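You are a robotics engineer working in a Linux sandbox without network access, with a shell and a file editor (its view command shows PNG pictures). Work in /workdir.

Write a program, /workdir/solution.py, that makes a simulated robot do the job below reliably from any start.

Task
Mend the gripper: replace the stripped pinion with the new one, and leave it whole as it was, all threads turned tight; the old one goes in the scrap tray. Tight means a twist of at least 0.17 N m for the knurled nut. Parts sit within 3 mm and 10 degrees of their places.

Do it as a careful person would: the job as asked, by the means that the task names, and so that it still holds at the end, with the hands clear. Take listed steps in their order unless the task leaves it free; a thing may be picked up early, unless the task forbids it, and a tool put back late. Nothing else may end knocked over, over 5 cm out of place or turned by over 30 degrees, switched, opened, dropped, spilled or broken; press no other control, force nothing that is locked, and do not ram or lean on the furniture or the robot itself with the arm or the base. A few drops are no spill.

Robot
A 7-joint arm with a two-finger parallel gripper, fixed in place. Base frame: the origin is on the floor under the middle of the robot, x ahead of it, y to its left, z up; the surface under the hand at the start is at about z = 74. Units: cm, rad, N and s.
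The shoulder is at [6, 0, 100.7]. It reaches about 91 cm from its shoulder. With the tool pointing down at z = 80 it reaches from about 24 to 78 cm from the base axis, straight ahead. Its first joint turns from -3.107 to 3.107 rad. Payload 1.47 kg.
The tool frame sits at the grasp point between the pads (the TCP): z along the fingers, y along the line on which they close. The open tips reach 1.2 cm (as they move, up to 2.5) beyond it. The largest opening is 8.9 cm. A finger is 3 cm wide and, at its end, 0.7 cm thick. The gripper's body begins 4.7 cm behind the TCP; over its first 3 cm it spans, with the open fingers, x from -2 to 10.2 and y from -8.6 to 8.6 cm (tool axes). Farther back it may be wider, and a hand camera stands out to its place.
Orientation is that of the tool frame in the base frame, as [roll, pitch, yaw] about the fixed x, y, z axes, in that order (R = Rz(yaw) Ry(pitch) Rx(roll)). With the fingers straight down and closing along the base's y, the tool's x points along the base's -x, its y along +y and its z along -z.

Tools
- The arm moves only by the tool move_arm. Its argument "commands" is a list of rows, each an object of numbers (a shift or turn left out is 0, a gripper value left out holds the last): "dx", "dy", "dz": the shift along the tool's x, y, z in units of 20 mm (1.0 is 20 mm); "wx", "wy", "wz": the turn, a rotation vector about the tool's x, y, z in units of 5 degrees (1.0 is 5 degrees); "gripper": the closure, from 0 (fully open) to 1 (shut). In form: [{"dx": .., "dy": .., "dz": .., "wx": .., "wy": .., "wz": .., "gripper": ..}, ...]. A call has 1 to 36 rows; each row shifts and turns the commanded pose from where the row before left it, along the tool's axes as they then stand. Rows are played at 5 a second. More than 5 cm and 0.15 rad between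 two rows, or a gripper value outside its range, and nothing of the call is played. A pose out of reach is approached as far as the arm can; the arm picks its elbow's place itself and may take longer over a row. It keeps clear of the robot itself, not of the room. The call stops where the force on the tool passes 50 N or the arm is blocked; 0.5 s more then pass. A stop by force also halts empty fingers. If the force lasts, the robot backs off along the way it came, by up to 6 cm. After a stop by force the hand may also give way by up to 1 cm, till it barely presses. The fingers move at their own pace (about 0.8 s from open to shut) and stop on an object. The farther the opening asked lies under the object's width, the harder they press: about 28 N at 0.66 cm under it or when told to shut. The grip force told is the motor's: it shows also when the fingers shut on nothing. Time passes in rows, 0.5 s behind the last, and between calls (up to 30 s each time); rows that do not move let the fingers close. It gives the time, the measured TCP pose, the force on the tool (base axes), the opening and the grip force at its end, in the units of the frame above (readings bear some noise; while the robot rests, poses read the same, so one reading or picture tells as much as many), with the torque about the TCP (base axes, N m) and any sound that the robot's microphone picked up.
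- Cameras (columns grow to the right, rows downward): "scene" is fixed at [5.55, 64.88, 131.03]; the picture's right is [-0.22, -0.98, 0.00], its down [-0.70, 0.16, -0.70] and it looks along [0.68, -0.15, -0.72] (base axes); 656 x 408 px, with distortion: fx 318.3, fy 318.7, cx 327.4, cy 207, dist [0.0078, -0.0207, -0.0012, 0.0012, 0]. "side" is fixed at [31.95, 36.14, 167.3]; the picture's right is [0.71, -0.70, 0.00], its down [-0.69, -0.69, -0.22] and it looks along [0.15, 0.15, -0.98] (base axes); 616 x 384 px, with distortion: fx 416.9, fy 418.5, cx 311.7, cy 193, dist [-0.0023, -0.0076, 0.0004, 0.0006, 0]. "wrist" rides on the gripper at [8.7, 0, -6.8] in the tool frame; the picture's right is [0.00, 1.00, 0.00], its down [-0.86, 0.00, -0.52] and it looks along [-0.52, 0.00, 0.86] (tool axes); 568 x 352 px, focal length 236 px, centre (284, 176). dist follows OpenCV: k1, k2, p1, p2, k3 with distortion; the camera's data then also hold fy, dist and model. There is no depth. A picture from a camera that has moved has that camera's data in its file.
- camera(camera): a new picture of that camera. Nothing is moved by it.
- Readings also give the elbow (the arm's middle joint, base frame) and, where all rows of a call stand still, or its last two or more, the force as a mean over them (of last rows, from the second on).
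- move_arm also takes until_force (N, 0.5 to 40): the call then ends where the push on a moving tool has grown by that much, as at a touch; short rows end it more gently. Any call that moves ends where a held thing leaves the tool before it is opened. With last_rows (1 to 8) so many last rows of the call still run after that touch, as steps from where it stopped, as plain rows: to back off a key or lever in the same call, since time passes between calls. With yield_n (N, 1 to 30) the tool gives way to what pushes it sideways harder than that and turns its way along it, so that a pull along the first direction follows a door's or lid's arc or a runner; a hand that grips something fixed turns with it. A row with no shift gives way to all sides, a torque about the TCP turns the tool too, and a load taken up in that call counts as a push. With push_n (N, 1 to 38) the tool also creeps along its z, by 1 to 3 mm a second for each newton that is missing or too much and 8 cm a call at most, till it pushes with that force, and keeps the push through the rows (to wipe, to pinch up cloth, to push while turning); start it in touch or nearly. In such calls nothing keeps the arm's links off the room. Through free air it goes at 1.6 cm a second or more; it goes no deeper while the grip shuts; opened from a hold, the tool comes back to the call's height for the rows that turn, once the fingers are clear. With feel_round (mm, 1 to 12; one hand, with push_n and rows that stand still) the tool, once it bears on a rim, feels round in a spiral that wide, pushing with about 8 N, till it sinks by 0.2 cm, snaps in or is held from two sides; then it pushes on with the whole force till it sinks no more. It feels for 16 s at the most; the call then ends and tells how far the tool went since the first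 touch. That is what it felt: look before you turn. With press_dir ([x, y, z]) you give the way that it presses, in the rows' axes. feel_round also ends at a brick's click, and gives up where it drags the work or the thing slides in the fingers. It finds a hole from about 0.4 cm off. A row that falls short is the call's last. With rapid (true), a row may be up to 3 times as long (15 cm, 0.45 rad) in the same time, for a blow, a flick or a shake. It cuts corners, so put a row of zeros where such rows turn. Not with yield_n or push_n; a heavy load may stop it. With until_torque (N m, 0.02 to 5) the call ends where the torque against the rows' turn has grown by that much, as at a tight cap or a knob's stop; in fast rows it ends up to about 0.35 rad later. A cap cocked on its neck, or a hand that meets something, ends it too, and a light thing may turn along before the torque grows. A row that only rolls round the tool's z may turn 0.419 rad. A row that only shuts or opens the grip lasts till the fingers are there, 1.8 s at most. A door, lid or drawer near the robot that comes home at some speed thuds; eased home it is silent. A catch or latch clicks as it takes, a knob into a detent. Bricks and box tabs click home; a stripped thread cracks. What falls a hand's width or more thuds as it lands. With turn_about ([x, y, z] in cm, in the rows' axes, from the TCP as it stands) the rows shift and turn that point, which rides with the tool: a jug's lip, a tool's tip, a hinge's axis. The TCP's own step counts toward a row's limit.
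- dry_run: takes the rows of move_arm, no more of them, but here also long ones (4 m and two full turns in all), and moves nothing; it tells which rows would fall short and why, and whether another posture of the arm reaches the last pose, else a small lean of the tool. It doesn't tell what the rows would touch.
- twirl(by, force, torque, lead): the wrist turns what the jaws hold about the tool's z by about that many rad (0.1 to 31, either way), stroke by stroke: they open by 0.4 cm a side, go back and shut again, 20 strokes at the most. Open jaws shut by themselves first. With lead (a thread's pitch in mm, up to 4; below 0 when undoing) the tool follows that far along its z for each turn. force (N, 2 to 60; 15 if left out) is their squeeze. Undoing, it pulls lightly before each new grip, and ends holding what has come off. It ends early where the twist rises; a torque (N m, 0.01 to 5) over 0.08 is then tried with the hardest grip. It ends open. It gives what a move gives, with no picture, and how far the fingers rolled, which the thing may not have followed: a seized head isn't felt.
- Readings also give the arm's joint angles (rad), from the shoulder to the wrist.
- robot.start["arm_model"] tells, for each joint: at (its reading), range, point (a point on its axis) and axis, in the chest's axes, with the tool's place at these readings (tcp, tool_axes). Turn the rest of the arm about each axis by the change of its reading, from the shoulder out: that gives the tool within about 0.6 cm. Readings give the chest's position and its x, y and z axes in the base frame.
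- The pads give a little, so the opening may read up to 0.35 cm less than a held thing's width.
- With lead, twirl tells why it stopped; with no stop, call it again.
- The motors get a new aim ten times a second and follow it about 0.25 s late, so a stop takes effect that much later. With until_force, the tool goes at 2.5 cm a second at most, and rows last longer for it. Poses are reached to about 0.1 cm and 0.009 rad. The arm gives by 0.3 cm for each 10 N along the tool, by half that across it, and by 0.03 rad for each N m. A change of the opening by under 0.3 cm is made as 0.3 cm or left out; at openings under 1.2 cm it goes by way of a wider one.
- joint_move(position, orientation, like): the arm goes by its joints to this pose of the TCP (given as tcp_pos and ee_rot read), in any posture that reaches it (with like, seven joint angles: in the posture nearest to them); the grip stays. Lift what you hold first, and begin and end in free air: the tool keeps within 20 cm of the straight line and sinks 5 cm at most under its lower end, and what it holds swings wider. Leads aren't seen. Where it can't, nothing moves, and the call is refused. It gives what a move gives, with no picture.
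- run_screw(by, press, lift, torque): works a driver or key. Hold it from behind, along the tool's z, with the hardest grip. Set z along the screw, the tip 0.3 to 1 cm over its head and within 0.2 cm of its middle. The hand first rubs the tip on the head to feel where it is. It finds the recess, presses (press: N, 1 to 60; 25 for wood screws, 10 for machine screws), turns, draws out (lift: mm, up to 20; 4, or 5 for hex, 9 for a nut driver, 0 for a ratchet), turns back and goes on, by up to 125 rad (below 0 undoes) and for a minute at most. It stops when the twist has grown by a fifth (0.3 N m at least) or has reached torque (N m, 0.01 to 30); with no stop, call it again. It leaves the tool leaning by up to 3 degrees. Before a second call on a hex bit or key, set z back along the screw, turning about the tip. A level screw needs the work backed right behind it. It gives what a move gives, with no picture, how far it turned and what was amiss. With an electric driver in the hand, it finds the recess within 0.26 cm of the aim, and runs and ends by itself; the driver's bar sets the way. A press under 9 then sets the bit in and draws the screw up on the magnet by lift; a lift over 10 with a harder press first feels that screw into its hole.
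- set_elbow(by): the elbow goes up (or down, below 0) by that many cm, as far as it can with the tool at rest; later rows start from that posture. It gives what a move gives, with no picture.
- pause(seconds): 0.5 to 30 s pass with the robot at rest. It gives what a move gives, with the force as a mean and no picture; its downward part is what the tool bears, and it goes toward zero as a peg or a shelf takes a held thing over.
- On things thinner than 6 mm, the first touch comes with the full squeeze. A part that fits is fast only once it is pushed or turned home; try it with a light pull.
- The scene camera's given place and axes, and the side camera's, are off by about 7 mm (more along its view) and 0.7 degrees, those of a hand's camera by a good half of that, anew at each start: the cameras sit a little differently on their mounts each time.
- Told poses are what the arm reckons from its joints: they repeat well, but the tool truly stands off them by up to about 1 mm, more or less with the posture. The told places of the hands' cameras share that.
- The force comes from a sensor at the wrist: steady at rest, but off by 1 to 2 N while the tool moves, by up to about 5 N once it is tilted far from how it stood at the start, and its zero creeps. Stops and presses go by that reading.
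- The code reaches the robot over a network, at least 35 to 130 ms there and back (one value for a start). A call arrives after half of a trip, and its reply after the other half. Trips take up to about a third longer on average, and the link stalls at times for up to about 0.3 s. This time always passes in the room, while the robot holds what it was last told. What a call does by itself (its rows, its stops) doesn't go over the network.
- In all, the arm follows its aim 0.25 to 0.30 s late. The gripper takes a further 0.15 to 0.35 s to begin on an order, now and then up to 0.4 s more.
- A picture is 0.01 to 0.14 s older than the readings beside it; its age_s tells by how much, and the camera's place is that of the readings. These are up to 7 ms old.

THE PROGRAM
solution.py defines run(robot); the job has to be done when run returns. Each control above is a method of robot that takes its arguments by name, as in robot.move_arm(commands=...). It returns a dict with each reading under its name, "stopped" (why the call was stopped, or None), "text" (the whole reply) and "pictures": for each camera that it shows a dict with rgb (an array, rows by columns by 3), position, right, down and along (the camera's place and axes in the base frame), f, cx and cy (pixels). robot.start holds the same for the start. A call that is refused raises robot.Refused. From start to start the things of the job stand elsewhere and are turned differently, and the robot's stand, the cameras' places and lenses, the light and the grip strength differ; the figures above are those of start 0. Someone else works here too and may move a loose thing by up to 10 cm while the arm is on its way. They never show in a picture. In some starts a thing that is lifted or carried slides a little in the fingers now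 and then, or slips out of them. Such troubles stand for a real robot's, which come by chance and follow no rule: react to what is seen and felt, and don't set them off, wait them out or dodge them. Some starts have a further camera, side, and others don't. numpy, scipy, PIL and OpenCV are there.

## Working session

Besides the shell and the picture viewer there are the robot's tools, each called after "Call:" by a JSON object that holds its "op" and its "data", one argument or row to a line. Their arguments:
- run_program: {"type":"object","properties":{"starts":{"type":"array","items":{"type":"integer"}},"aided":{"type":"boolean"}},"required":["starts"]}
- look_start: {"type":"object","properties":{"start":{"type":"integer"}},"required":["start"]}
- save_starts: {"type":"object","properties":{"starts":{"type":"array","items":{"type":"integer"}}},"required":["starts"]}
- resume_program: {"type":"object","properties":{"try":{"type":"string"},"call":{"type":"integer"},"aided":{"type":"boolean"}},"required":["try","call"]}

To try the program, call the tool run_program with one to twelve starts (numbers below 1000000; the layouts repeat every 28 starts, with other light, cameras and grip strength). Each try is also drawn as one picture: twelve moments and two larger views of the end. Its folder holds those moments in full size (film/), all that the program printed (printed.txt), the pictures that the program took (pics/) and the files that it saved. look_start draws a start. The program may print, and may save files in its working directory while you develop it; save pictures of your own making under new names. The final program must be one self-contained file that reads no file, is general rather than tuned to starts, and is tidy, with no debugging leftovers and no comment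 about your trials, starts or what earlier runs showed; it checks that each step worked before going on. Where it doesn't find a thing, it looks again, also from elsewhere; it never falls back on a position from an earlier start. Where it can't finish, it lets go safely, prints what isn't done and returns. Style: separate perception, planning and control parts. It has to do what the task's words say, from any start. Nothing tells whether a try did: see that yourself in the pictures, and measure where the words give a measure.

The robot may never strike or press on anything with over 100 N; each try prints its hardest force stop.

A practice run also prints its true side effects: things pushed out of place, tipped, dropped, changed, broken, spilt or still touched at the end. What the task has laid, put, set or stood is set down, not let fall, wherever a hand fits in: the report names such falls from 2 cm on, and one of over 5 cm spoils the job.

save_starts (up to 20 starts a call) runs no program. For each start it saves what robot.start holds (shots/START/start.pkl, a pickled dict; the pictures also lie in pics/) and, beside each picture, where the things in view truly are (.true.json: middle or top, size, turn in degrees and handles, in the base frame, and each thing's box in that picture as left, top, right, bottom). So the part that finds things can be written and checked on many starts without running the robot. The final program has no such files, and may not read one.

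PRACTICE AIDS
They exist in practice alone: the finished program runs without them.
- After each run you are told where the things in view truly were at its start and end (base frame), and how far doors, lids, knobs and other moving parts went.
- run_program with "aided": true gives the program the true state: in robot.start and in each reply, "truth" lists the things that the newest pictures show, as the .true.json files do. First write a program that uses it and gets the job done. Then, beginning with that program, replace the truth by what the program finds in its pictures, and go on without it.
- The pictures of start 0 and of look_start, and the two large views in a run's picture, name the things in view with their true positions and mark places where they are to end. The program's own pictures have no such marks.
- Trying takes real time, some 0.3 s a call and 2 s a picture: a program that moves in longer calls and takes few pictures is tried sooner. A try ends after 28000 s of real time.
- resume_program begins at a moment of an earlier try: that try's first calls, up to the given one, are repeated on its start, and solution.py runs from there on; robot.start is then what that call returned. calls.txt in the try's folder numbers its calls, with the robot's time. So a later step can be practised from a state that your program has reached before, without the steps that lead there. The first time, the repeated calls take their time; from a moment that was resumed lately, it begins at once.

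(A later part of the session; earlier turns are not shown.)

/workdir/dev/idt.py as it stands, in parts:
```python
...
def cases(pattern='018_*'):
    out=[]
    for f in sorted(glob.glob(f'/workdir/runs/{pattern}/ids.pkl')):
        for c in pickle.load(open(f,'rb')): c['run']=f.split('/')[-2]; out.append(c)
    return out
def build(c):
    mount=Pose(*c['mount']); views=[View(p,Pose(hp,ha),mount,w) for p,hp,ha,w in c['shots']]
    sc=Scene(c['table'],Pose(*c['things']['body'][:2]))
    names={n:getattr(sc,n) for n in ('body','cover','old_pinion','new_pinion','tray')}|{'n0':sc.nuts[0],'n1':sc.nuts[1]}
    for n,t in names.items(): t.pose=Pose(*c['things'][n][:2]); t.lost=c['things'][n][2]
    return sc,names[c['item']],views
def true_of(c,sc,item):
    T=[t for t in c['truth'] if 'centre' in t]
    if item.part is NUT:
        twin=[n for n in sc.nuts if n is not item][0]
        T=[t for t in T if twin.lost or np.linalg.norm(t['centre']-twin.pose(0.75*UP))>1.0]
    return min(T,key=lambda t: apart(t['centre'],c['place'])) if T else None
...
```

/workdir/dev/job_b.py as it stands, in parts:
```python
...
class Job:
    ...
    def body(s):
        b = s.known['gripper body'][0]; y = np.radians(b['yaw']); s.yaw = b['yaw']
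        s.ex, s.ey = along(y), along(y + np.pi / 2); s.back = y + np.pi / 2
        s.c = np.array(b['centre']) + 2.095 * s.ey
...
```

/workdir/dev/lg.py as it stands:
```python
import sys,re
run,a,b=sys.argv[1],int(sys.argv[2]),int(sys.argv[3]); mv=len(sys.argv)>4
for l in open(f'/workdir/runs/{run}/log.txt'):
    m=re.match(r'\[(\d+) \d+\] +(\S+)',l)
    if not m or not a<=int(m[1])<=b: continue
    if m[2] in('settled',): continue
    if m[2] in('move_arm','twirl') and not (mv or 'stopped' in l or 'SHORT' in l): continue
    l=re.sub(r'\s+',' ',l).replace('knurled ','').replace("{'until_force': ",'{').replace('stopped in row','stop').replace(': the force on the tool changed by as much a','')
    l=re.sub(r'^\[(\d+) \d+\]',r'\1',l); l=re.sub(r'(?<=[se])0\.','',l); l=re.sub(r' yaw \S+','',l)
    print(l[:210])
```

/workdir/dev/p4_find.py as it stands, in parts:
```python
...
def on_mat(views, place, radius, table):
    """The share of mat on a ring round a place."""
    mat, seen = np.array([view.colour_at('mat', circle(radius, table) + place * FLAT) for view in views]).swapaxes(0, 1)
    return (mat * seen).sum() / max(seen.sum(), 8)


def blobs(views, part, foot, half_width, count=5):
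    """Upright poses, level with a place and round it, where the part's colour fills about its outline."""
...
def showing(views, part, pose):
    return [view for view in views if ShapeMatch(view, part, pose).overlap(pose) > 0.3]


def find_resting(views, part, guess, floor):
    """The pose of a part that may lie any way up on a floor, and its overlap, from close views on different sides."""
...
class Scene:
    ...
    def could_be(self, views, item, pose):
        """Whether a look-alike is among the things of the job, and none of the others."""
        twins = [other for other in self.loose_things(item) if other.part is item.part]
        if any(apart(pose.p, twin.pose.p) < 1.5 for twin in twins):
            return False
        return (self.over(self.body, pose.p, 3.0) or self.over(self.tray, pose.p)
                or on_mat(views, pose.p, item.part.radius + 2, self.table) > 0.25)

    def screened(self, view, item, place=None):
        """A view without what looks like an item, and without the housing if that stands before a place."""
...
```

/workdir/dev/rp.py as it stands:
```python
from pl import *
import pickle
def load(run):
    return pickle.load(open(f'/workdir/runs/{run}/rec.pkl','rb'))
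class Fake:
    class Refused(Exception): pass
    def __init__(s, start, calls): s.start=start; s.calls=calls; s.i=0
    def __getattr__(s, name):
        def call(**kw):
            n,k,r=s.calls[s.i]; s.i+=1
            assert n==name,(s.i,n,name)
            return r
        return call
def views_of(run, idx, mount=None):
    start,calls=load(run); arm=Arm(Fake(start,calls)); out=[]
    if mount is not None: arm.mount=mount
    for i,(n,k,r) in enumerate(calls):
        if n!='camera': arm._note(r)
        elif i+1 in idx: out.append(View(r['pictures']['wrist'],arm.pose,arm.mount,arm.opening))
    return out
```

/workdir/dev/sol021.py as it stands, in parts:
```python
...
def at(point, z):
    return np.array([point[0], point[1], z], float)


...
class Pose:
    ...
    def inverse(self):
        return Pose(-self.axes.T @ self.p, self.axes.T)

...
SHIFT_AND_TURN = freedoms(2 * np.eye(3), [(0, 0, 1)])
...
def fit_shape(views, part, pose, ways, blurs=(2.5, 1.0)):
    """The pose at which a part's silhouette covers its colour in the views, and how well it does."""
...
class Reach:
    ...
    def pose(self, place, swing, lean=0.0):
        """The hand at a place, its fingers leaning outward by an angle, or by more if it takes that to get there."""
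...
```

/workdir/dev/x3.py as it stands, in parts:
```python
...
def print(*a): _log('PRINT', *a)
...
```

Call:
{"op": "run_program", "data": {
  "starts": [1,2,4,8,9,11,13,14,15,16],
  "aided": true
}}

```text
start 1: the program ran to its end; ended at 1387 s after 751 calls; force stops 0; side effects: none; picture: runs/021_start1/film.png
truly, at the start (base frame, cm): gripper body middle [29.4, 60.5, 77.0], turned -20.0 degrees; pinion middle [54.2, 31.3, 75.5], turned -119.0 degrees; gripper cover middle [30.2, 62.5, 79.2], turned -20.0 degrees; knurled nut middle [24.9, 64.4, 79.4], turned -20.0 degrees; knurled nut middle [35.4, 60.5, 79.4], turned -20.0 degrees; stripped pinion middle [30.2, 62.5, 78.7], turned -20.0 degrees; scrap tray top [53.5, 52.7, 74.4], turned -154.0 degrees
truly, at the end (base frame, cm): gripper body middle [29.4, 60.5, 77.0], turned -20.0 degrees; pinion middle [17.0, 57.3, 75.5], turned -116.0 degrees; gripper cover middle [38.6, 45.8, 76.1], turned 53.0 degrees; knurled nut middle [38.0, 50.2, 75.2], turned -31.0 degrees; knurled nut middle [16.9, 63.6, 74.7], turned -29.0 degrees; stripped pinion middle [53.4, 51.6, 75.9], turned 7.0 degrees; scrap tray top [53.5, 52.7, 74.4], turned -154.0 degrees; yellow air line middle [8.7, 73.0, 74.3]; yellow plug middle [18.0, 78.6, 74.6], turned -45.0 degrees; yellow plug middle [14.2, 82.4, 74.6], turned -45.0 degrees; blue air line middle [0.5, 80.4, 74.3]; blue plug middle [9.9, 86.0, 74.6], turned -45.0 degrees; blue plug middle [6.1, 89.8, 74.6], turned -45.0 degrees; scrap tray middle [53.5, 52.7, 75.4], turned -154.0 degrees; black plug middle [3.1, 94.5, 74.6], turned -45.0 degrees

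start 2: the program ran to its end; ended at 1689 s after 870 calls; force stops 0; side effects: none; picture: runs/021_start2/film.png
truly, at the start (base frame, cm): gripper body middle [37.4, 57.1, 77.0], turned -24.0 degrees; pinion middle [65.0, 43.2, 75.5], turned -53.0 degrees; gripper cover middle [38.2, 59.1, 79.2], turned -24.0 degrees; knurled nut middle [33.1, 61.3, 79.4], turned -24.0 degrees; knurled nut middle [43.3, 56.8, 79.4], turned -24.0 degrees; stripped pinion middle [38.2, 59.1, 78.7], turned -24.0 degrees; scrap tray top [48.3, 34.0, 74.4], turned 164.0 degrees; scrap tray middle [48.3, 34.0, 75.4], turned 164.0 degrees
truly, at the end (base frame, cm): gripper body middle [37.3, 57.1, 77.0], turned -24.0 degrees; pinion middle [65.0, 43.2, 75.5], turned -53.0 degrees; gripper cover middle [31.4, 42.7, 74.9], turned 61.0 degrees; knurled nut middle [47.4, 49.1, 74.7], turned 69.0 degrees; knurled nut middle [25.1, 60.2, 74.7], turned -160.0 degrees; stripped pinion middle [48.4, 34.3, 75.9], turned 89.0 degrees; scrap tray top [48.3, 34.0, 74.4], turned 164.0 degrees; scrap tray middle [48.3, 34.0, 75.4], turned 164.0 degrees; coil spring middle [79.2, 22.3, 76.7], turned -45.0 degrees; blue carriage middle [76.9, 10.5, 75.2], turned -57.0 degrees; coil spring middle [82.6, 18.9, 76.7], turned -45.0 degrees; gripper leaflet middle [74.2, 65.7, 87.3], turned -42.0 degrees; peg board middle [82.8, 18.7, 75.7], turned -45.0 degrees; pink marker middle [86.3, 15.3, 80.8], turned -45.0 degrees

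start 4: the program ran to its end; ended at 1598 s after 840 calls; force stops 0; side effects: none; picture: runs/021_start4/film.png
truly, at the start (base frame, cm): gripper body middle [47.8, 14.9, 77.0], turned -75.0 degrees; pinion middle [73.3, 5.1, 75.5], turned 47.0 degrees; gripper cover middle [49.8, 15.4, 79.2], turned -75.0 degrees; knurled nut middle [48.4, 20.8, 79.4], turned -75.0 degrees; knurled nut middle [51.3, 10.0, 79.4], turned -75.0 degrees; stripped pinion middle [49.8, 15.4, 78.7], turned -75.0 degrees; scrap tray top [60.0, -6.8, 74.4], turned -112.0 degrees; scrap tray middle [60.0, -6.8, 75.4], turned -112.0 degrees; yellow air line middle [47.7, 50.5, 74.3]
truly, at the end (base frame, cm): gripper body middle [47.9, 14.6, 77.0], turned -72.0 degrees; pinion middle [51.1, 2.2, 75.5], turned -47.0 degrees; gripper cover middle [60.7, 29.4, 74.9], turned 30.0 degrees; knurled nut middle [62.2, 13.4, 74.7], turned -121.0 degrees; knurled nut middle [60.9, 19.6, 74.7], turned -100.0 degrees; stripped pinion middle [61.0, -6.5, 75.9], turned -93.0 degrees; scrap tray top [60.0, -6.8, 74.4], turned -112.0 degrees; scrap tray middle [60.0, -6.8, 75.4], turned -112.0 degrees; coil spring middle [61.8, -30.2, 76.7], turned -90.0 degrees; coil spring middle [61.8, -35.0, 76.7], turned -90.0 degrees; gripper leaflet middle [91.1, 2.7, 87.3], turned -90.0 degrees; blue carriage middle [51.8, -37.0, 75.2], turned -102.0 degrees; peg board middle [61.8, -35.3, 75.7], turned -90.0 degrees; pink marker middle [61.8, -40.2, 80.8], turned -90.0 degrees

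start 8: the program ran to its end; ended at 1110 s after 591 calls; force stops 0; side effects: none; picture: runs/021_start8/film.png
truly, at the start (base frame, cm): gripper body middle [31.3, 44.7, 77.0], turned -14.0 degrees; pinion middle [44.3, 64.3, 75.5], turned 141.0 degrees; gripper cover middle [31.9, 46.7, 79.2], turned -14.0 degrees; knurled nut middle [26.4, 48.1, 79.4], turned -14.0 degrees; knurled nut middle [37.3, 45.4, 79.4], turned -14.0 degrees; stripped pinion middle [31.9, 46.7, 78.7], turned -14.0 degrees; scrap tray top [55.1, 46.2, 74.4], turned -56.0 degrees; blue carriage middle [69.9, 10.5, 75.2], turned -57.0 degrees; coil spring middle [72.1, 22.3, 76.7], turned -45.0 degrees
truly, at the end (base frame, cm): gripper body middle [31.3, 44.7, 77.0], turned -14.0 degrees; pinion middle [39.5, 56.0, 75.5], turned -25.0 degrees; gripper cover middle [31.6, 62.2, 74.9], turned 70.0 degrees; knurled nut middle [50.6, 42.2, 75.2], turned -141.0 degrees; knurled nut middle [55.8, 60.6, 74.7], turned -176.0 degrees; stripped pinion middle [55.8, 47.3, 75.9], turned -30.0 degrees; scrap tray top [55.4, 46.4, 74.4], turned -56.0 degrees; scrap tray middle [55.4, 46.4, 75.4], turned -56.0 degrees; gripper leaflet middle [65.9, 66.6, 87.3], turned -44.0 degrees; yellow plug middle [14.5, 75.0, 74.6], turned -45.0 degrees; yellow plug middle [10.7, 78.9, 74.6], turned -45.0 degrees; yellow air line middle [5.1, 69.5, 74.3]; blue plug middle [6.4, 82.5, 74.6], turned -45.0 degrees

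start 9: the program ran to its end; ended at 1228 s after 668 calls; force stops 0; side effects: none; picture: runs/021_start9/film.png
truly, at the start (base frame, cm): gripper body middle [40.6, 47.3, 77.0], turned -58.0 degrees; pinion middle [60.2, 21.1, 75.5], turned 173.0 degrees; gripper cover middle [42.3, 48.4, 79.2], turned -58.0 degrees; knurled nut middle [39.4, 53.2, 79.4], turned -58.0 degrees; knurled nut middle [45.3, 43.7, 79.4], turned -58.0 degrees; stripped pinion middle [42.3, 48.4, 78.7], turned -58.0 degrees; scrap tray top [63.0, 34.9, 74.4], turned 130.0 degrees; scrap tray middle [63.0, 34.9, 75.4], turned 130.0 degrees
truly, at the end (base frame, cm): gripper body middle [40.5, 47.3, 77.0], turned -58.0 degrees; pinion middle [38.8, 35.3, 75.5], turned 157.0 degrees; gripper cover middle [25.9, 56.1, 74.9], turned 71.0 degrees; knurled nut middle [19.0, 55.6, 75.2], turned -3.0 degrees; knurled nut middle [48.4, 36.8, 74.7], turned 59.0 degrees; stripped pinion middle [62.1, 34.9, 75.9], turned -79.0 degrees; scrap tray top [63.0, 34.9, 74.4], turned 130.0 degrees; scrap tray middle [63.0, 34.9, 75.4], turned 130.0 degrees; yellow plug middle [21.6, 68.0, 74.6], turned -45.0 degrees; gripper leaflet middle [70.2, 58.6, 87.3], turned -39.0 degrees; yellow air line middle [12.2, 62.4, 74.3]; yellow plug middle [17.8, 71.8, 74.6], turned -45.0 degrees

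start 11: the program ran to its end; ended at 1271 s after 666 calls; force stops 0; side effects: none; picture: runs/021_start11/film.png
truly, at the start (base frame, cm): gripper body middle [43.0, 53.3, 77.0], turned -42.0 degrees; pinion middle [54.4, 45.7, 75.5], turned 11.0 degrees; gripper cover middle [44.4, 54.9, 79.2], turned -42.0 degrees; knurled nut middle [40.2, 58.6, 79.4], turned -42.0 degrees; knurled nut middle [48.6, 51.2, 79.4], turned -42.0 degrees; stripped pinion middle [44.4, 54.9, 78.7], turned -42.0 degrees; scrap tray top [68.4, 40.2, 74.4], turned -45.0 degrees; yellow air line middle [15.7, 73.0, 74.3]; yellow plug middle [25.1, 78.6, 74.6], turned -45.0 degrees
truly, at the end (base frame, cm): gripper body middle [43.0, 53.3, 77.0], turned -42.0 degrees; pinion middle [29.6, 54.6, 75.5], turned 87.0 degrees; gripper cover middle [45.6, 36.9, 74.9], turned 44.0 degrees; knurled nut middle [38.8, 53.6, 78.8], turned -55.0 degrees; knurled nut middle [32.8, 62.5, 74.7], turned 138.0 degrees; stripped pinion middle [66.9, 39.7, 75.9], turned -65.0 degrees; scrap tray top [68.4, 40.2, 74.4], turned -45.0 degrees; yellow air line middle [15.7, 73.0, 74.3]; yellow plug middle [25.1, 78.6, 74.6], turned -45.0 degrees; yellow plug middle [21.3, 82.4, 74.6], turned -45.0 degrees; blue plug middle [17.0, 86.0, 74.6], turned -45.0 degrees; blue air line middle [7.6, 80.4, 74.3]; blue plug middle [13.2, 89.8, 74.6], turned -45.0 degrees; gripper leaflet middle [68.0, 68.7, 87.3], turned -39.0 degrees; scrap tray middle [68.4, 40.2, 75.4], turned -45.0 degrees

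start 13: the program ran to its end; ended at 1370 s after 730 calls; force stops 0; side effects: none; picture: runs/021_start13/film.png
truly, at the start (base frame, cm): gripper body middle [37.1, 49.0, 77.0], turned -22.0 degrees; pinion middle [58.2, 50.1, 75.5], turned 23.0 degrees; gripper cover middle [37.9, 50.9, 79.2], turned -22.0 degrees; knurled nut middle [32.7, 53.0, 79.4], turned -22.0 degrees; knurled nut middle [43.1, 48.8, 79.4], turned -22.0 degrees; stripped pinion middle [37.9, 50.9, 78.7], turned -22.0 degrees; scrap tray top [57.2, 34.2, 74.4], turned -134.0 degrees; yellow air line middle [12.2, 62.4, 74.3]; blue air line middle [4.1, 69.8, 74.3]; yellow plug middle [21.6, 68.0, 74.6], turned -45.0 degrees; yellow plug middle [17.8, 71.8, 74.6], turned -45.0 degrees
truly, at the end (base frame, cm): gripper body middle [37.1, 49.0, 77.0], turned -22.0 degrees; pinion middle [26.2, 58.6, 75.5], turned 10.0 degrees; gripper cover middle [37.6, 31.3, 74.9], turned 46.0 degrees; knurled nut middle [35.7, 46.7, 75.7], turned 168.0 degrees; knurled nut middle [24.7, 52.1, 74.7], turned 117.0 degrees; stripped pinion middle [57.5, 33.8, 75.9], turned -45.0 degrees; scrap tray top [57.2, 34.2, 74.4], turned -134.0 degrees; yellow plug middle [21.6, 68.0, 74.6], turned -45.0 degrees; yellow air line middle [12.2, 62.4, 74.3]; yellow plug middle [17.8, 71.8, 74.6], turned -45.0 degrees; blue plug middle [13.4, 75.4, 74.6], turned -45.0 degrees; blue air line middle [4.1, 69.8, 74.3]; blue plug middle [9.6, 79.2, 74.6], turned -45.0 degrees; black plug middle [6.6, 83.9, 74.6], turned -45.0 degrees; scrap tray middle [57.2, 34.2, 75.4], turned -134.0 degrees

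start 14: the program ran to its end; ended at 1455 s after 795 calls; force stops 0; side effects: none; picture: runs/021_start14/film.png
truly, at the start (base frame, cm): gripper body middle [45.1, 46.4, 77.0], turned 21.0 degrees; pinion middle [60.3, 40.2, 75.5], turned 155.0 degrees; gripper cover middle [44.4, 48.3, 79.2], turned 21.0 degrees; knurled nut middle [39.1, 46.3, 79.4], turned 21.0 degrees; knurled nut middle [49.6, 50.4, 79.4], turned 21.0 degrees; stripped pinion middle [44.4, 48.3, 78.7], turned 21.0 degrees; scrap tray top [71.3, 24.4, 74.4], turned -126.0 degrees; yellow air line middle [22.8, 65.9, 74.3]; blue air line middle [14.7, 73.3, 74.3]
truly, at the end (base frame, cm): gripper body middle [45.1, 46.4, 77.0], turned 21.0 degrees; pinion middle [50.4, 35.2, 75.5], turned 130.0 degrees; gripper cover middle [28.0, 54.4, 74.9], turned 70.0 degrees; knurled nut middle [58.9, 67.7, 74.7], turned -68.0 degrees; knurled nut middle [37.5, 57.6, 74.7], turned -36.0 degrees; stripped pinion middle [71.8, 24.1, 75.9], turned 30.0 degrees; scrap tray top [71.3, 24.4, 74.4], turned -126.0 degrees; scrap tray middle [71.3, 24.4, 75.4], turned -126.0 degrees; gripper leaflet middle [81.3, 58.7, 87.3], turned -41.0 degrees; yellow plug middle [32.2, 71.5, 74.6], turned -45.0 degrees; yellow air line middle [22.8, 65.9, 74.3]; coil spring middle [89.8, 18.8, 76.7], turned -45.0 degrees

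start 15: the program ran to its end; ended at 1498 s after 763 calls; force stops 0; side effects: none; picture: runs/021_start15/film.png
truly, at the start (base frame, cm): gripper body middle [50.0, 43.8, 77.0], turned -40.0 degrees; pinion middle [62.4, 31.8, 75.5], turned 179.0 degrees; gripper cover middle [51.3, 45.4, 79.2], turned -40.0 degrees; knurled nut middle [47.0, 49.0, 79.4], turned -40.0 degrees; knurled nut middle [55.6, 41.8, 79.4], turned -40.0 degrees; stripped pinion middle [51.3, 45.4, 78.7], turned -40.0 degrees; scrap tray top [75.5, 33.1, 74.4], turned -45.0 degrees
truly, at the end (base frame, cm): gripper body middle [50.0, 43.8, 77.0], turned -40.0 degrees; pinion middle [36.6, 42.0, 75.5], turned 60.0 degrees; gripper cover middle [36.5, 54.7, 74.9], turned 67.0 degrees; knurled nut middle [54.3, 32.2, 74.7], turned -66.0 degrees; knurled nut middle [44.7, 42.6, 78.8], turned -37.0 degrees; stripped pinion middle [75.0, 33.8, 75.9], turned -5.0 degrees; scrap tray top [75.5, 33.1, 74.4], turned -45.0 degrees; yellow air line middle [22.8, 65.9, 74.3]; yellow plug middle [32.2, 71.5, 74.6], turned -45.0 degrees; yellow plug middle [28.4, 75.3, 74.6], turned -45.0 degrees; blue air line middle [14.7, 73.3, 74.3]; blue plug middle [24.1, 78.9, 74.6], turned -45.0 degrees; scrap tray middle [75.5, 33.1, 75.4], turned -45.0 degrees; gripper leaflet middle [74.6, 64.4, 87.3], turned -57.0 degrees; blue plug middle [20.2, 82.7, 74.6], turned -45.0 degrees

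start 16: the program ran to its end; ended at 1623 s after 858 calls; force stops 0; side effects: gr nut1 on the floor; picture: runs/021_start16/film.png
truly, at the start (base frame, cm): gripper body middle [48.9, 49.8, 77.0], turned -7.0 degrees; pinion middle [58.8, 36.8, 75.5], turned 118.0 degrees; gripper cover middle [49.1, 51.9, 79.2], turned -7.0 degrees; knurled nut middle [43.6, 52.6, 79.4], turned -7.0 degrees; knurled nut middle [54.7, 51.3, 79.4], turned -7.0 degrees; stripped pinion middle [49.1, 51.9, 78.7], turned -7.0 degrees; scrap tray top [72.0, 43.7, 74.4], turned -45.0 degrees
truly, at the end (base frame, cm): gripper body middle [48.8, 49.8, 77.0], turned -7.0 degrees; pinion middle [48.7, 37.2, 75.5], turned 26.0 degrees; gripper cover middle [32.7, 61.1, 74.9], turned 68.0 degrees; knurled nut middle [36.0, 51.7, 74.7], turned 143.0 degrees; knurled nut middle [-17.3, 7.8, 1.2], turned -144.0 degrees; stripped pinion middle [71.1, 44.7, 75.9], turned -24.0 degrees; scrap tray top [71.7, 44.1, 74.4], turned -45.0 degrees; scrap tray middle [71.7, 44.1, 75.4], turned -45.0 degrees; coil spring middle [86.3, 29.4, 76.7], turned -45.0 degrees; blue carriage middle [84.0, 17.5, 75.2], turned -57.0 degrees; coil spring middle [89.7, 26.0, 76.7], turned -45.0 degrees; gripper leaflet middle [75.6, 72.5, 87.3], turned -45.0 degrees
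```

```bash
cd /workdir; grep EPISODE runs/021_*/log.txt | sed 's/runs\/021_start//; s/\/log.txt:\[[0-9 ]*\] EPISODE//' | cut -c1-230
```

```text
1 62-149 knu [3.3, 8.1, -3.1] 90 -> ok [-12.8, -3.5, -3.6] 0 
1 166-214 knu [-2.4, 0.4, 1.4] 42 -> ok [-12.9, -3.5, -3.6] 0 
1 235-260 knu [-2.4, -1.1, 1.1] 0 -> ok [-12.9, -3.7, -3.6] 0 
1 293-320 knu [5.0, 1.8, 1.1] 0 -> ok [13.0, -4.0, -3.6] 0 
1 335-381 knu [3.4, 1.2, 1.4] 42 -> ok [13.0, -4.0, -3.6] 0 ['the fingers missed the knurl']
1 402-517 knu [7.1, 8.4, -3.6] 180 -> FAILED the knurled nut was not 
1 598-641 new [3.9, -13.5, -2.8] 0 -> ok [-10.5, -9.5, -2.8] 0 
1 661-751 new [0.2, 0.2, 1.4] 71 -> ok [-10.5, -9.5, -2.8] 0 
11 57-109 knu [-3.4, -0.0, 1.4] 47 -> ok [-13.7, -1.9, -3.6] 0 
11 123-282 knu [-5.0, -2.5, 1.1] 180 -> ok [-13.8, -1.8, -3.6] 0 
11 301-350 knu [3.0, -0.0, 1.4] 42 -> ok [-13.7, -1.9, -3.6] 0 
11 383-424 knu [-3.4, -4.6, 0.8] 164 -> FAILED the knurled nut was not 
11 483-540 new [-2.5, 1.8, 0.7] 85 -> ok [-10.9, -10.0, -2.8] 0 
11 562-666 new [-13.4, 15.1, -3.0] 114 -> ok [-10.9, -10.0, -2.8] 0 
13 60-163 knu [-3.6, 2.9, 1.2] 180 -> ok [-12.6, -3.8, -3.5] 0 
13 181-288 knu [-7.8, -6.7, -3.0] 90 -> ok [-12.7, -3.9, -3.5] 0 
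13 305-352 knu [-12.4, -10.2, -3.5] 0 -> ok [-12.6, -3.8, -3.5] 0 
13 391-418 knu [3.3, 2.6, 1.2] 0 -> ok [-13.4, 2.7, -3.5] 0 
13 439-466 knu [5.8, -2.6, 1.2] 0 -> ok [-13.5, 2.7, -3.5] 0 
13 483-530 knu [-0.4, -4.7, -2.5] 180 -> FAILED the knurled nut was not 
13 610-655 new [-4.3, -1.4, 1.6] 7 -> ok [-13.4, 2.7, -2.7] 0 
13 675-730 new [3.1, -0.1, 0.7] 90 -> ok [-13.6, 2.8, -2.7] 0 
14 58-169 knu [-0.5, 10.3, -3.6] 180 -> ok [-3.0, 11.1, -3.6] 0 
14 186-356 knu [-6.7, 5.9, -3.4] 23 -> ok [-2.9, 11.1, -3.6] 0 
14 372-430 knu [-2.8, -1.3, 1.6] 90 -> ok [-3.0, 11.1, -3.6] 0 
14 465-492 knu [0.4, 1.0, 2.6] 9 -> ok [-12.9, 2.8, -3.6] 0 
14 509-607 knu [1.3, 10.3, -3.6] 180 -> ok [-12.9, 3.0, -3.6] 0 
14 624-646 knu [20.6, 12.8, -3.6] 180 -> FAILED too many setbacks with  ['there is no room for the fin', 'there is no room for the fin', 'there is no room for the fin', 'there is no room for the fin', 'there is no room for the fin
14 709-735 new [2.1, 0.9, 1.3] 0 -> ok [0.9, -14.6, -2.8] 0 
14 756-795 new [8.2, -12.5, -2.8] 0 -> ok [0.9, -14.4, -2.8] 0 
15 57-104 knu [-3.4, -6.3, 0.5] 0 -> FAILED the knurled nut was not 
15 140-272 knu [-3.4, -6.3, 0.5] 0 -> ok [10.7, -8.2, -3.6] 0 ['the knurled nut slipped out ']
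15 292-412 knu [-6.8, -6.0, -3.0] 146 -> ok [10.7, -8.2, -3.6] 0 
15 430-479 knu [-6.0, -1.3, 1.4] 43 -> ok [10.8, -8.2, -3.6] 0 
15 562-699 new [1.4, -0.8, 0.5] 139 -> ok [-9.1, -12.3, -2.8] 0 
15 715-763 new [4.9, 7.1, -2.4] 17 -> ok [-9.1, -12.1, -2.8] 0 
16 57-198 knu [13.2, -0.7, -3.6] 180 -> ok [-13.1, -2.0, -3.6] 0 
16 214-261 knu [-60.9, -51.5, -77.1] 90 -> FAILED the knurled nut was not 
16 294-337 knu [5.4, 2.2, 1.1] 0 -> ok [-13.0, -1.9, -3.6] 0 
16 359-473 knu [-11.4, -3.9, -3.6] 180 -> ok [-13.1, -1.9, -3.6] 0 
16 488-578 knu [2.0, 1.9, 1.6] 90 -> ok [-13.0, -1.8, -3.6] 0 
16 656-715 new [17.9, 0.4, -2.8] 0 -> ok [1.3, -14.8, -2.8] 0 
16 729-858 new [-1.7, 1.7, 0.7] 85 -> ok [1.3, -14.7, -2.8] 0 ['the new pinion is caught on ', 'the new pinion is caught on ']
2 59-187 knu [2.1, 6.2, -3.6] 180 -> ok [-12.6, -4.2, -3.6] 0 
2 207-231 knu [-2.8, -0.2, 1.1] 0 -> ok [-12.6, -4.1, -3.6] 0 
2 248-422 knu [3.5, 11.2, -3.6] 180 -> ok [-12.5, -4.2, -3.6] 0 
2 455-557 knu [-10.1, -8.8, -3.6] 180 -> ok [12.3, -5.3, -3.6] 0 
2 575-690 knu [1.0, 13.8, -3.6] 180 -> ok [12.3, -5.5, -3.6] 0 
2 709-828 knu [-3.4, -0.6, 1.4] 42 -> ok [12.4, -5.4, -3.6] 0 
4 62-193 knu [2.6, -9.8, -3.6] 180 -> ok [-1.3, 11.6, -3.6] 0 ['the knurled nut slipped out ']
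4 210-272 knu [1.6, 18.8, -3.3] 42 -> ok [-1.5, 11.6, -3.6] 0 
4 293-380 knu [4.5, -1.8, 1.1] 180 -> ok [-1.3, 11.6, -3.6] 0 
4 413-442 knu [4.1, -1.3, 1.1] 0 -> ok [5.3, 11.5, -3.6] 0 
4 462-560 knu [-13.3, 22.5, -3.1] 90 -> ok [5.1, 11.5, -3.6] 0 
4 577-698 knu [-4.0, 0.1, 1.3] 25 -> ok [5.2, 11.4, -3.6] 0 
4 758-840 new [-15.9, -4.6, -3.0] 115 -> ok [13.2, -2.2, -2.8] 0 
8 57-124 knu [6.4, 18.1, -3.1] 90 -> ok [1.7, 11.6, -3.6] 0 
8 141-175 knu [3.7, 7.5, -3.6] 0 -> ok [1.6, 11.6, -3.6] 0 
8 195-226 knu [20.0, 19.2, -3.6] 180 -> FAILED too many setbacks with  ['there is no room for the fin', 'there is no room for the fin', 'there is no room for the fin', 'there is no room for the fin', 'there is no room for the fin'
8 259-324 knu [19.3, 0.0, -3.1] 90 -> FAILED too many setbacks with  ['there is no room for the fin', 'there is no room for the fin', 'there is no room for the fin', 'there is no room for the fin', 'there is no room for the fin']
8 411-452 new [18.4, -5.9, -2.8] 0 -> ok [5.2, 10.6, -2.8] 0 
8 473-591 new [-0.5, -1.8, 0.7] 86 -> ok [5.2, 10.8, -2.8] 0 ['the new pinion is caught on ', 'the new pinion is caught on ']
9 56-97 knu [-0.6, -9.8, -3.7] 0 -> ok [12.9, -1.1, -3.7] 0 
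9 114-213 knu [6.5, -6.3, -3.7] 180 -> ok [12.9, -1.0, -3.7] 0 
9 233-358 knu [0.7, 3.7, 1.2] 170 -> ok [13.0, -1.1, -3.7] 0 
9 393-440 knu [-18.5, -16.0, -3.2] 90 -> FAILED the knurled nut was not 
9 502-567 new [5.8, 13.5, -2.9] 0 -> ok [9.3, -10.1, -2.9] 0 
9 588-668 new [2.4, -0.2, 0.5] 90 -> ok [9.2, -10.0, -2.9] 0 
```

```bash
cd /workdir/dev; python3 lg.py 021_start1 400 520 | cut -c1-260 | head -60; echo; python3 lg.py 021_start9 390 442 | cut -c1-260
```

```text
402 DROP nut [7.1, 8.4, -3.6] 180 
402 PRINT Looking for the nut. 
414 identify nut True place [35.16 67.48 83.91] [39.83 67.73 75.51] lean 180.0 s85 s68 s50 s59 s85 e82 | true-est [-0.03 0.07 -0.06] tilt 180 
418 track nut True [39.83 67.73 75.51] lean 180.0 | true-est [-0.03 0.07 -0.06] tilt 180 
420 track nut True [39.83 67.73 75.51] lean 180.0 | true-est [-0.03 0.07 -0.06] tilt 180 
435 move_arm 16 {3} [41.5, 53.75, 77.13] q7 1.084 F [-0.2, -0.2, 0.7] T 0.01 w 2.39 stop 13: the force on the tool changed by as much 
435 letgo nut foot [41.498, 53.732, 74.13] 
437 PRINT Looking for the nut. 
451 identify nut True place [41.13 53.9 74.01] [41.08 53.9 75.51] lean 180.0 s84 s84 e83 | true-est [ 0.02 -0. -0.06] tilt 180 
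455 track nut True [41.08 53.9 75.51] lean 180.0 | true-est [ 0.02 -0. -0.06] tilt 180 
457 track nut True [41.08 53.9 75.51] lean 180.0 | true-est [ 0.02 -0. -0.06] tilt 180 
467 move_arm 16 {3} [36.61, 48.97, 76.72] q7 -0.412 F [-0.7, 0.0, 1.0] T -0.07 w 2.39 stop 13: the force on the tool changed by as much 
467 letgo nut foot [37.893, 51.052, 74.982] 
469 PRINT Looking for the nut. 
483 identify nut False place [37.32 50.12 74.01] [37.32 50.12 74.01] lean 0.0 s55 s55 s48 s47 s54 s52 s55 s55 s55 s55 s52 s52 s52 s52 | true-est [0.68 0.08 0.44] tilt 90 
491 guesses nut [] s60 s60 | true-est [0.68 0.08 0.44] tilt 90 
500 guesses nut [] s30 s32 s25 | true-est [0.68 0.08 0.44] tilt 90 
508 guesses nut [] s33 s48 s26 | true-est [0.68 0.08 0.44] tilt 90 
517 guesses nut [] s45 s72 | true-est [0.68 0.08 0.44] tilt 90 
517 EPISODE 402-517 knu [7.1, 8.4, -3.6] 180 -> FAILED the nut was not 

393 DROP nut [-18.5, -16.0, -3.2] 90 
393 PRINT Looking for the nut. 
406 identify nut False place [34.01 53.57 83.92] [34.01 53.57 83.92] lean 14.4 | true-est [-14.92 2.2 -9.44] tilt 90 
414 guesses nut [] s75 s32 s34 s26 s34 | true-est [-14.92 2.2 -9.44] tilt 90 
423 guesses nut [] s45 s31 | true-est [-14.92 2.2 -9.44] tilt 90 
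431 guesses nut [] s71 s32 s30 | true-est [-14.92 2.2 -9.44] tilt 90 
440 guesses nut [] s76 | true-est [-14.92 2.2 -9.44] tilt 90 
440 EPISODE 393-440 knu [-18.5, -16.0, -3.2] 90 -> FAILED the nut was not 
```

```bash
cd /workdir/dev; cat t22.py t23.py idt.py vw.py at.py | head -150
```

```text
from idt import *
import sys
C=cases('019_*'); tiles=[]
for spec in sys.argv[1:]:
    r,call=spec.split(':'); c=[c for c in C if c['run']==f'019_start{r}' and c['call']==int(call)][0]
    sc,item,views=build(c); t=true_of(c,sc,item); a=[];b=[]
    for v in views:
        v=sc.screened(v,item,np.array(t['centre'])); im=np.clip((v.rgb/255)**0.7*255,0,255).astype(np.uint8).copy()
        m=np.dstack([v.maps[item.part.colour]*255]*3); m[v.hidden]=m[v.hidden]*0.5+[0,0,110]; m=m.astype(np.uint8).copy()
        p=tuple(np.rint(v.project(np.array(t['centre']))).astype(int).tolist()); cv2.circle(im,p,30,(255,0,0),1); cv2.circle(m,p,30,(255,0,0),1)
        a.append(im); b.append(m)
    tiles.append(cv2.resize(np.vstack([np.hstack(a),np.hstack(b)]),(1300,537)))
cv2.imwrite('/tmp/a.png',np.vstack(tiles)[...,::-1])
from idt import *
from vw import crop
import sys
C=cases(sys.argv[1]); tiles=[]
for k in map(int,sys.argv[2:]):
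    c=C[k]; sc,item,views=build(c); t=true_of(c,sc,item); row_=[]
    for v in views:
        p=v.project(np.array(t['centre'])); v=sc.screened(v,item,np.array(t['centre']))
        m=np.dstack([v.maps[item.part.colour]*255]*3); m[v.hidden]=m[v.hidden]*0.5+[0,0,110]
        row_.append(np.hstack([crop(np.clip(v.rgb,0,255).astype(np.uint8),p,45,220),crop(m.astype(np.uint8),p,45,220)]))
    tiles.append(np.hstack(row_))
cv2.imwrite('/tmp/a.png',np.vstack(tiles)[...,::-1])
from rp import *
import glob, sys
def cases(pattern='018_*'):
    out=[]
    for f in sorted(glob.glob(f'/workdir/runs/{pattern}/ids.pkl')):
        for c in pickle.load(open(f,'rb')): c['run']=f.split('/')[-2]; out.append(c)
    return out
def build(c):
    mount=Pose(*c['mount']); views=[View(p,Pose(hp,ha),mount,w) for p,hp,ha,w in c['shots']]
    sc=Scene(c['table'],Pose(*c['things']['body'][:2]))
    names={n:getattr(sc,n) for n in ('body','cover','old_pinion','new_pinion','tray')}|{'n0':sc.nuts[0],'n1':sc.nuts[1]}
    for n,t in names.items(): t.pose=Pose(*c['things'][n][:2]); t.lost=c['things'][n][2]
    return sc,names[c['item']],views
def true_of(c,sc,item):
    T=[t for t in c['truth'] if 'centre' in t]
    if item.part is NUT:
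        twin=[n for n in sc.nuts if n is not item][0]
        T=[t for t in T if twin.lost or np.linalg.norm(t['centre']-twin.pose(0.75*UP))>1.0]
    return min(T,key=lambda t: apart(t['centre'],c['place'])) if T else None
def one(kc):
    k,c=kc; sc,item,views=build(c); t=true_of(c,sc,item); t0=time.time()
    r=sc.identify(views,item,c['place']); dt=time.time()-t0
    s=f"{k:2d} {c['run'][4:]}:{c['call']} {c['item']:10s} {dt:4.1f}s {str(r):5s}"
    if t is not None:
        s+=f" true local {np.round(sc.body.pose.inverse()(t['centre']),1)} off {apart(t['centre'],c['place']):.1f} tilt {t['tilt']}"
        if r:
            P=item.pose(item.part.points); mid=(P.min(0)+P.max(0))/2
            s+=f" | lean {np.degrees(item.pose.lean):.0f} err {np.round(t['centre']-mid,2)} low {P[:,2].min()-sc.table:.2f}"
    elif r: s+=f' FALSE {item.pose.p}'
    return s
if __name__=='__main__':
    from multiprocessing import Pool
    C=list(enumerate(cases(sys.argv[1]))); sel=[int(a) for a in sys.argv[2:]]
    if sel: C=[C[i] for i in sel]
    cv2.setNumThreads(1)
    with Pool(2) as p:
        for s in p.imap(one,C): print(s,flush=True)
from rp import *
import sys
def scene_of(run_):
    st,calls=load(run_); arm=Arm(Fake(st,calls)); scene,views=Survey(arm).carry_out(); return arm,scene,calls
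def crop(im,c,rr,size):
    k=size/(2*rr); M=np.array([[k,0,-(c[0]-rr)*k],[0,k,-(c[1]-rr)*k]]); return cv2.warpAffine(im,M,(size,size),flags=cv2.INTER_LINEAR)
if __name__=='__main__':
    tiles=[]
    for spec in sys.argv[1:]:
        run_,name,idx=spec.split(':'); arm,scene,calls=scene_of(run_); idx=[int(i) for i in idx.split(',')]
        item={'nut':scene.nuts[0],'pin':scene.new_pinion,'old':scene.old_pinion,'cov':scene.cover}[name]; tn={'nut':'knurled nut','pin':'pinion','old':'stripped pinion','cov':'gripper cover'}[name]
        scene.nuts[1].lost=True
        for i in idx:
            while calls[i-1][0]!='camera': i+=1
            v=views_of(run_,[i],arm.mount)[0]; T=[t for t in calls[i-1][2]['truth'] if t['name']==tn]
            t=min(T,key=lambda t: apart(t['centre'],v.hand.p)-t['tilt']*0.05); c=v.project(np.array(t['centre'])); v=scene.screened(v,item,np.array(t['centre']))
            m=np.dstack([v.maps[item.part.colour]*255]*3); m[v.hidden]=m[v.hidden]*0.5+[0,0,110]
            rr=55 if name!='cov' else 170
            tiles.append(np.vstack([crop(np.clip((v.rgb/255)**0.7*255,0,255).astype(np.uint8),c,rr,220),crop(m.astype(np.uint8),c,rr,220)])); cv2.putText(tiles[-1],f'{run_[9:]}:{i}',(3,14),0,0.5,(255,255,0))
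    tiles+=[tiles[0]*0]*(-len(tiles)%7)
    cv2.imwrite('/tmp/a.png',np.vstack([np.hstack(tiles[i:i+7]) for i in range(0,len(tiles),7)])[...,::-1])
# replay a run with the build that made it, up to a call; gives (g, repair)
import pickle,os,io,contextlib
class Stop(BaseException): pass
class Fake:
    class Refused(Exception): pass
    def __init__(s,start,calls,n): s.start=start; s.calls=calls; s.i=0; s.n=n
    def __getattr__(s,name):
        def call(**kw):
            if s.i>=s.n: raise Stop
            n,k,r=s.calls[s.i]; s.i+=1; assert n==name,(s.i,n,name); return r
        return call
def upto(run,n,build):
    st,calls=pickle.load(open(f'/workdir/runs/{run}/rec.pkl','rb')); g={'__name__':'sol'}; os.makedirs('/tmp/redo',exist_ok=True); os.chdir('/tmp/redo')
    exec(compile(open('/workdir/dev/'+build).read(),'s','exec'),g); R=[]; i0=g['Repair'].__init__
    def i1(s,a): R.append(s); i0(s,a)
    g['Repair'].__init__=i1; g['pickle']=type('x',(),{'dump':staticmethod(lambda *a:0)})
    try:
        with contextlib.redirect_stdout(io.StringIO()): g['run'](Fake(st,calls,n))
    except Stop: pass
    return g,R[0]
```

```bash
cd /workdir/dev; python3 - <<'E'
from idt import *
C=cases('021_*')
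for k,c in enumerate(C):
    if (c['run'][9:],c['call']) in (('1',483),('9',406)) or (c['run'][9:] in ('11',) and 383<c['call']<424) or (c['run'][9:]=='13' and 483<c['call']<530) or (c['run'][9:]=='15' and 57<c['call']<140): print(k,c['run'],c['call'])
E
```

```text
9 021_start1 483
23 021_start11 390
40 021_start13 496
64 021_start15 70
173 021_start9 406
```

```bash
cd /workdir/dev; python3 t23.py '021_*' 9 23 40 64 173
```

```text
(no output)
```

View /tmp/a.png

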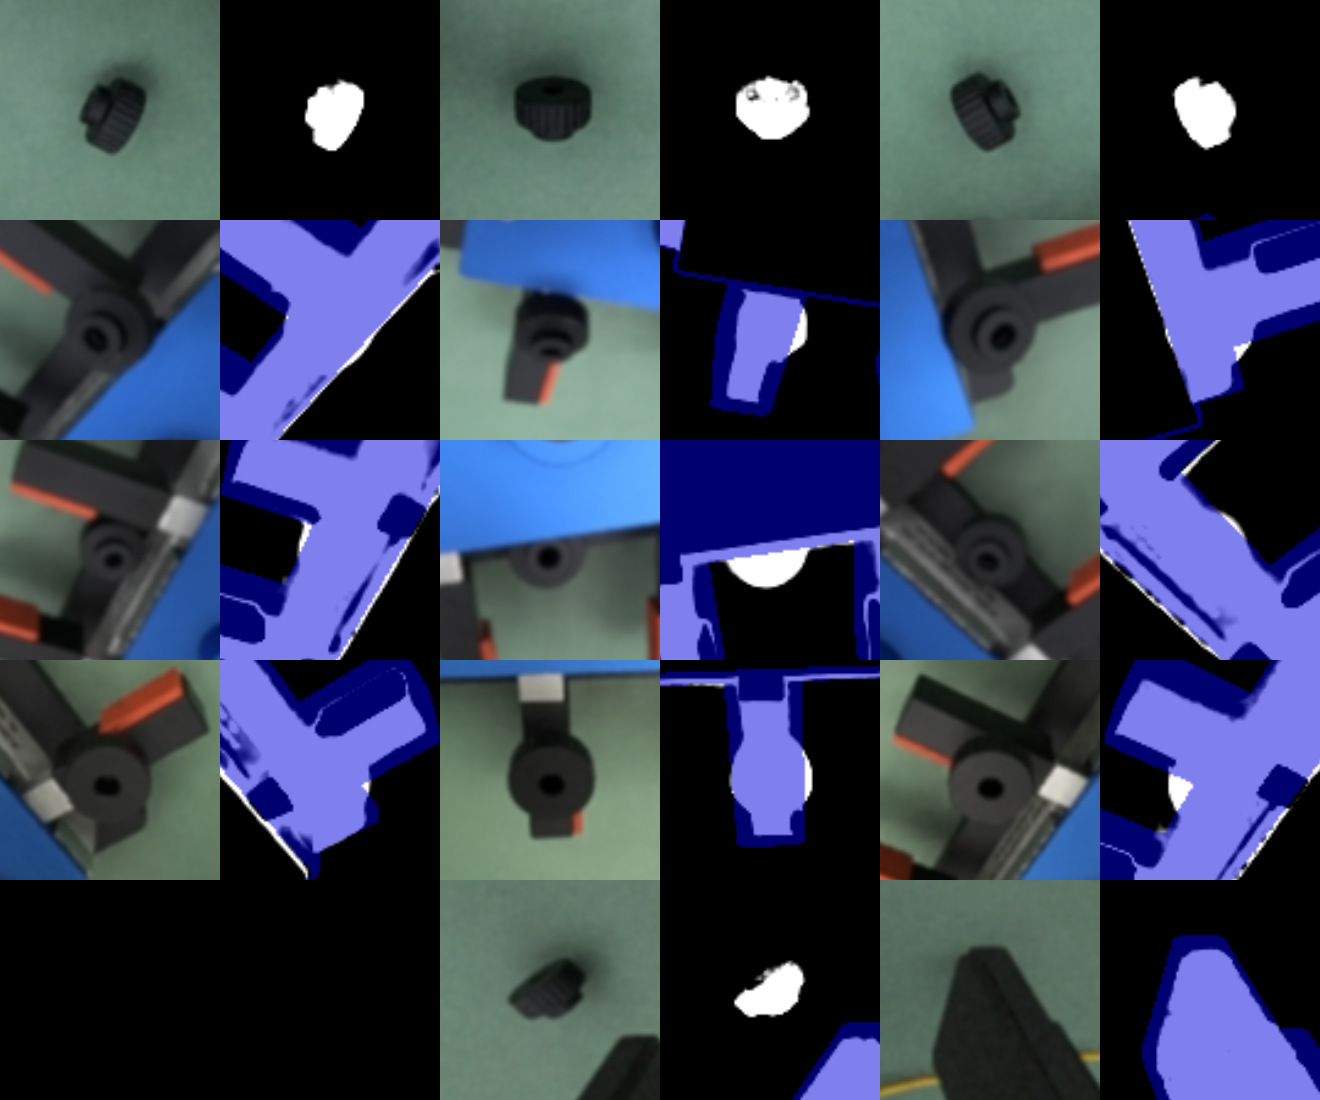

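```bash
cd /workdir/dev; python3 - <<'E'
from idt import *
C=cases('021_*')
c=C[9]
print([ (t['centre'],t['tilt']) for t in c['truth']])
st,calls=pickle.load(open('/workdir/runs/021_start1/rec.pkl','rb'))
for i in range(466,520):
    if calls[i][0]=='camera': print(i,[(t['centre'],t['tilt']) for t in calls[i][2]['truth'] if t['name']=='knurled nut'])
st,calls=pickle.load(open('/workdir/runs/021_start9/rec.pkl','rb'))
for i in range(390,440):
    if calls[i][0]=='camera': print(i,[(t['centre'],t['tilt']) for t in calls[i][2]['truth'] if t['name']=='knurled nut'])
E
```

```text
[([38.0, 50.2, 75.2], 90), ([16.9, 63.6, 74.7], 0), ([38.0, 50.2, 75.2], 90), ([16.9, 63.6, 74.7], 0), ([38.0, 50.2, 75.2], 90), ([16.9, 63.6, 74.7], 0)]
474 [([38.0, 50.2, 75.2], 90), ([16.9, 63.6, 74.7], 0)]
478 [([38.0, 50.2, 75.2], 90), ([16.9, 63.6, 74.7], 0)]
482 [([38.0, 50.2, 75.2], 90), ([16.9, 63.6, 74.7], 0)]
486 [([38.0, 50.2, 75.2], 90), ([16.9, 63.6, 74.7], 0)]
488 [([38.0, 50.2, 75.2], 90), ([16.9, 63.6, 74.7], 0)]
490 [([38.0, 50.2, 75.2], 90), ([16.9, 63.6, 74.7], 0)]
495 [([38.0, 50.2, 75.2], 90), ([16.9, 63.6, 74.7], 0)]
497 [([38.0, 50.2, 75.2], 90), ([16.9, 63.6, 74.7], 0)]
499 [([38.0, 50.2, 75.2], 90), ([16.9, 63.6, 74.7], 0)]
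503 [([38.0, 50.2, 75.2], 90), ([16.9, 63.6, 74.7], 0)]
505 [([38.0, 50.2, 75.2], 90), ([16.9, 63.6, 74.7], 0)]
507 [([38.0, 50.2, 75.2], 90), ([16.9, 63.6, 74.7], 0)]
512 [([38.0, 50.2, 75.2], 90), ([16.9, 63.6, 74.7], 0)]
514 [([38.0, 50.2, 75.2], 90), ([16.9, 63.6, 74.7], 0)]
516 [([38.0, 50.2, 75.2], 90), ([16.9, 63.6, 74.7], 0)]
392 [([19.0, 55.6, 75.2], 90), ([48.4, 36.8, 74.7], 0)]
397 [([19.0, 55.6, 75.2], 90), ([48.4, 36.8, 74.7], 0)]
401 [([19.0, 55.6, 75.2], 90), ([48.4, 36.8, 74.7], 0)]
405 [([19.0, 55.6, 75.2], 90), ([48.4, 36.8, 74.7], 0)]
409 [([19.0, 55.6, 75.2], 90), ([48.4, 36.8, 74.7], 0)]
411 [([19.0, 55.6, 75.2], 90), ([48.4, 36.8, 74.7], 0)]
413 [([19.0, 55.6, 75.2], 90), ([48.4, 36.8, 74.7], 0)]
418 [([19.0, 55.6, 75.2], 90), ([48.4, 36.8, 74.7], 0)]
420 [([19.0, 55.6, 75.2], 90), ([48.4, 36.8, 74.7], 0)]
422 [([19.0, 55.6, 75.2], 90), ([48.4, 36.8, 74.7], 0)]
426 [([19.0, 55.6, 75.2], 90), ([48.4, 36.8, 74.7], 0)]
428 [([19.0, 55.6, 75.2], 90), ([48.4, 36.8, 74.7], 0)]
430 [([19.0, 55.6, 75.2], 90), ([48.4, 36.8, 74.7], 0)]
435 [([19.0, 55.6, 75.2], 90), ([48.4, 36.8, 74.7], 0)]
437 [([19.0, 55.6, 75.2], 90), ([48.4, 36.8, 74.7], 0)]
439 [([19.0, 55.6, 75.2], 90), ([48.4, 36.8, 74.7], 0)]
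```

```bash
cd /workdir/dev; python3 - <<'E'
from idt import *
C=cases('021_*')
c=C[9]; sc,item,views=build(c); t=true_of(c,sc,item)
print('body',sc.body.pose.p, 'local', sc.body.pose.inverse()(t['centre']))
part=item.part; place=c['place']
for level in sc.table + np.array([0.2, 2.6, 5.0]):
    for guess in blobs([sc.screened(v,item) for v in views], part, at(place, level), 14, count=3):
        useful = showing([sc.screened(v, item, guess(part.middle)) for v in views], part, guess)
        print(level, guess.p, len(useful), sc.could_be(views,item,guess), on_mat(views,guess.p,3.2,sc.table))
        if len(useful)>1: 
            p,o=fit_shape(useful, part, guess, SHIFT_AND_TURN, blurs=(4,)); print('   ',p.p,o)
            p,o=find_resting(useful,part,p,sc.table); print('   ',p.p,np.degrees(p.lean),o)
tiles=[]
for v in views:
    v=sc.screened(v,item,np.array(t['centre']))
    m=np.dstack([v.maps[item.part.colour]*255]*3); m[v.hidden]=m[v.hidden]*0.5+[0,0,110]
    tiles.append(np.vstack([np.clip(v.rgb,0,255),m]).astype(np.uint8))
cv2.imwrite('/tmp/a.png',np.hstack(tiles)[...,::-1])
E
```

```text
body [30.218 62.457 78.314] local [11.627 -8.695 -3.114]
74.21413601349978 [23.321 39.318 74.214] 2 True 0.46875
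    [25.069 39.717 76.341] 0.46123045682907104
    [31.447 41.595 83.071] 87.01243412495414 0.5670978426933289
74.21413601349978 [26.521 36.118 74.214] 3 True 0.5846154
    [28.137 36.955 76.514] 0.6381434798240662
    [27.863 36.874 78.484] 89.99999999999999 0.5638229250907898
74.21413601349978 [38.121 50.518 74.214] 3 True 1.0
    [38.123 50.302 74.069] 0.6353597044944763
    [37.666 49.502 75.196] 89.99999999999999 0.7916776537895203
76.61413601349977 [28.521 36.118 76.614] 2 True 0.6619718
    [28.702 36.486 76.739] 0.6985463500022888
    [27.985 36.238 77.962] 89.99999999999999 0.6631430387496948
76.61413601349977 [23.321 42.118 76.614] 1 True 0.65625
76.61413601349977 [26.121 39.318 76.614] 1 True 0.7105263
79.01413601349978 [23.321 44.918 79.014] 2 True 1.0
    [25.382 44.525 80.712] 0.5462124347686768
    [26.424 44.103 83.588] 89.99999999999999 0.5432630777359009
79.01413601349978 [30.921 36.118 79.014] 2 True 0.81707317
    [30.437 36.46  78.271] 0.7835662364959717
    [29.099 36.325 79.008] 89.99999999999999 0.6880692839622498
79.01413601349978 [26.521 41.718 79.014] 1 True 1.0
```

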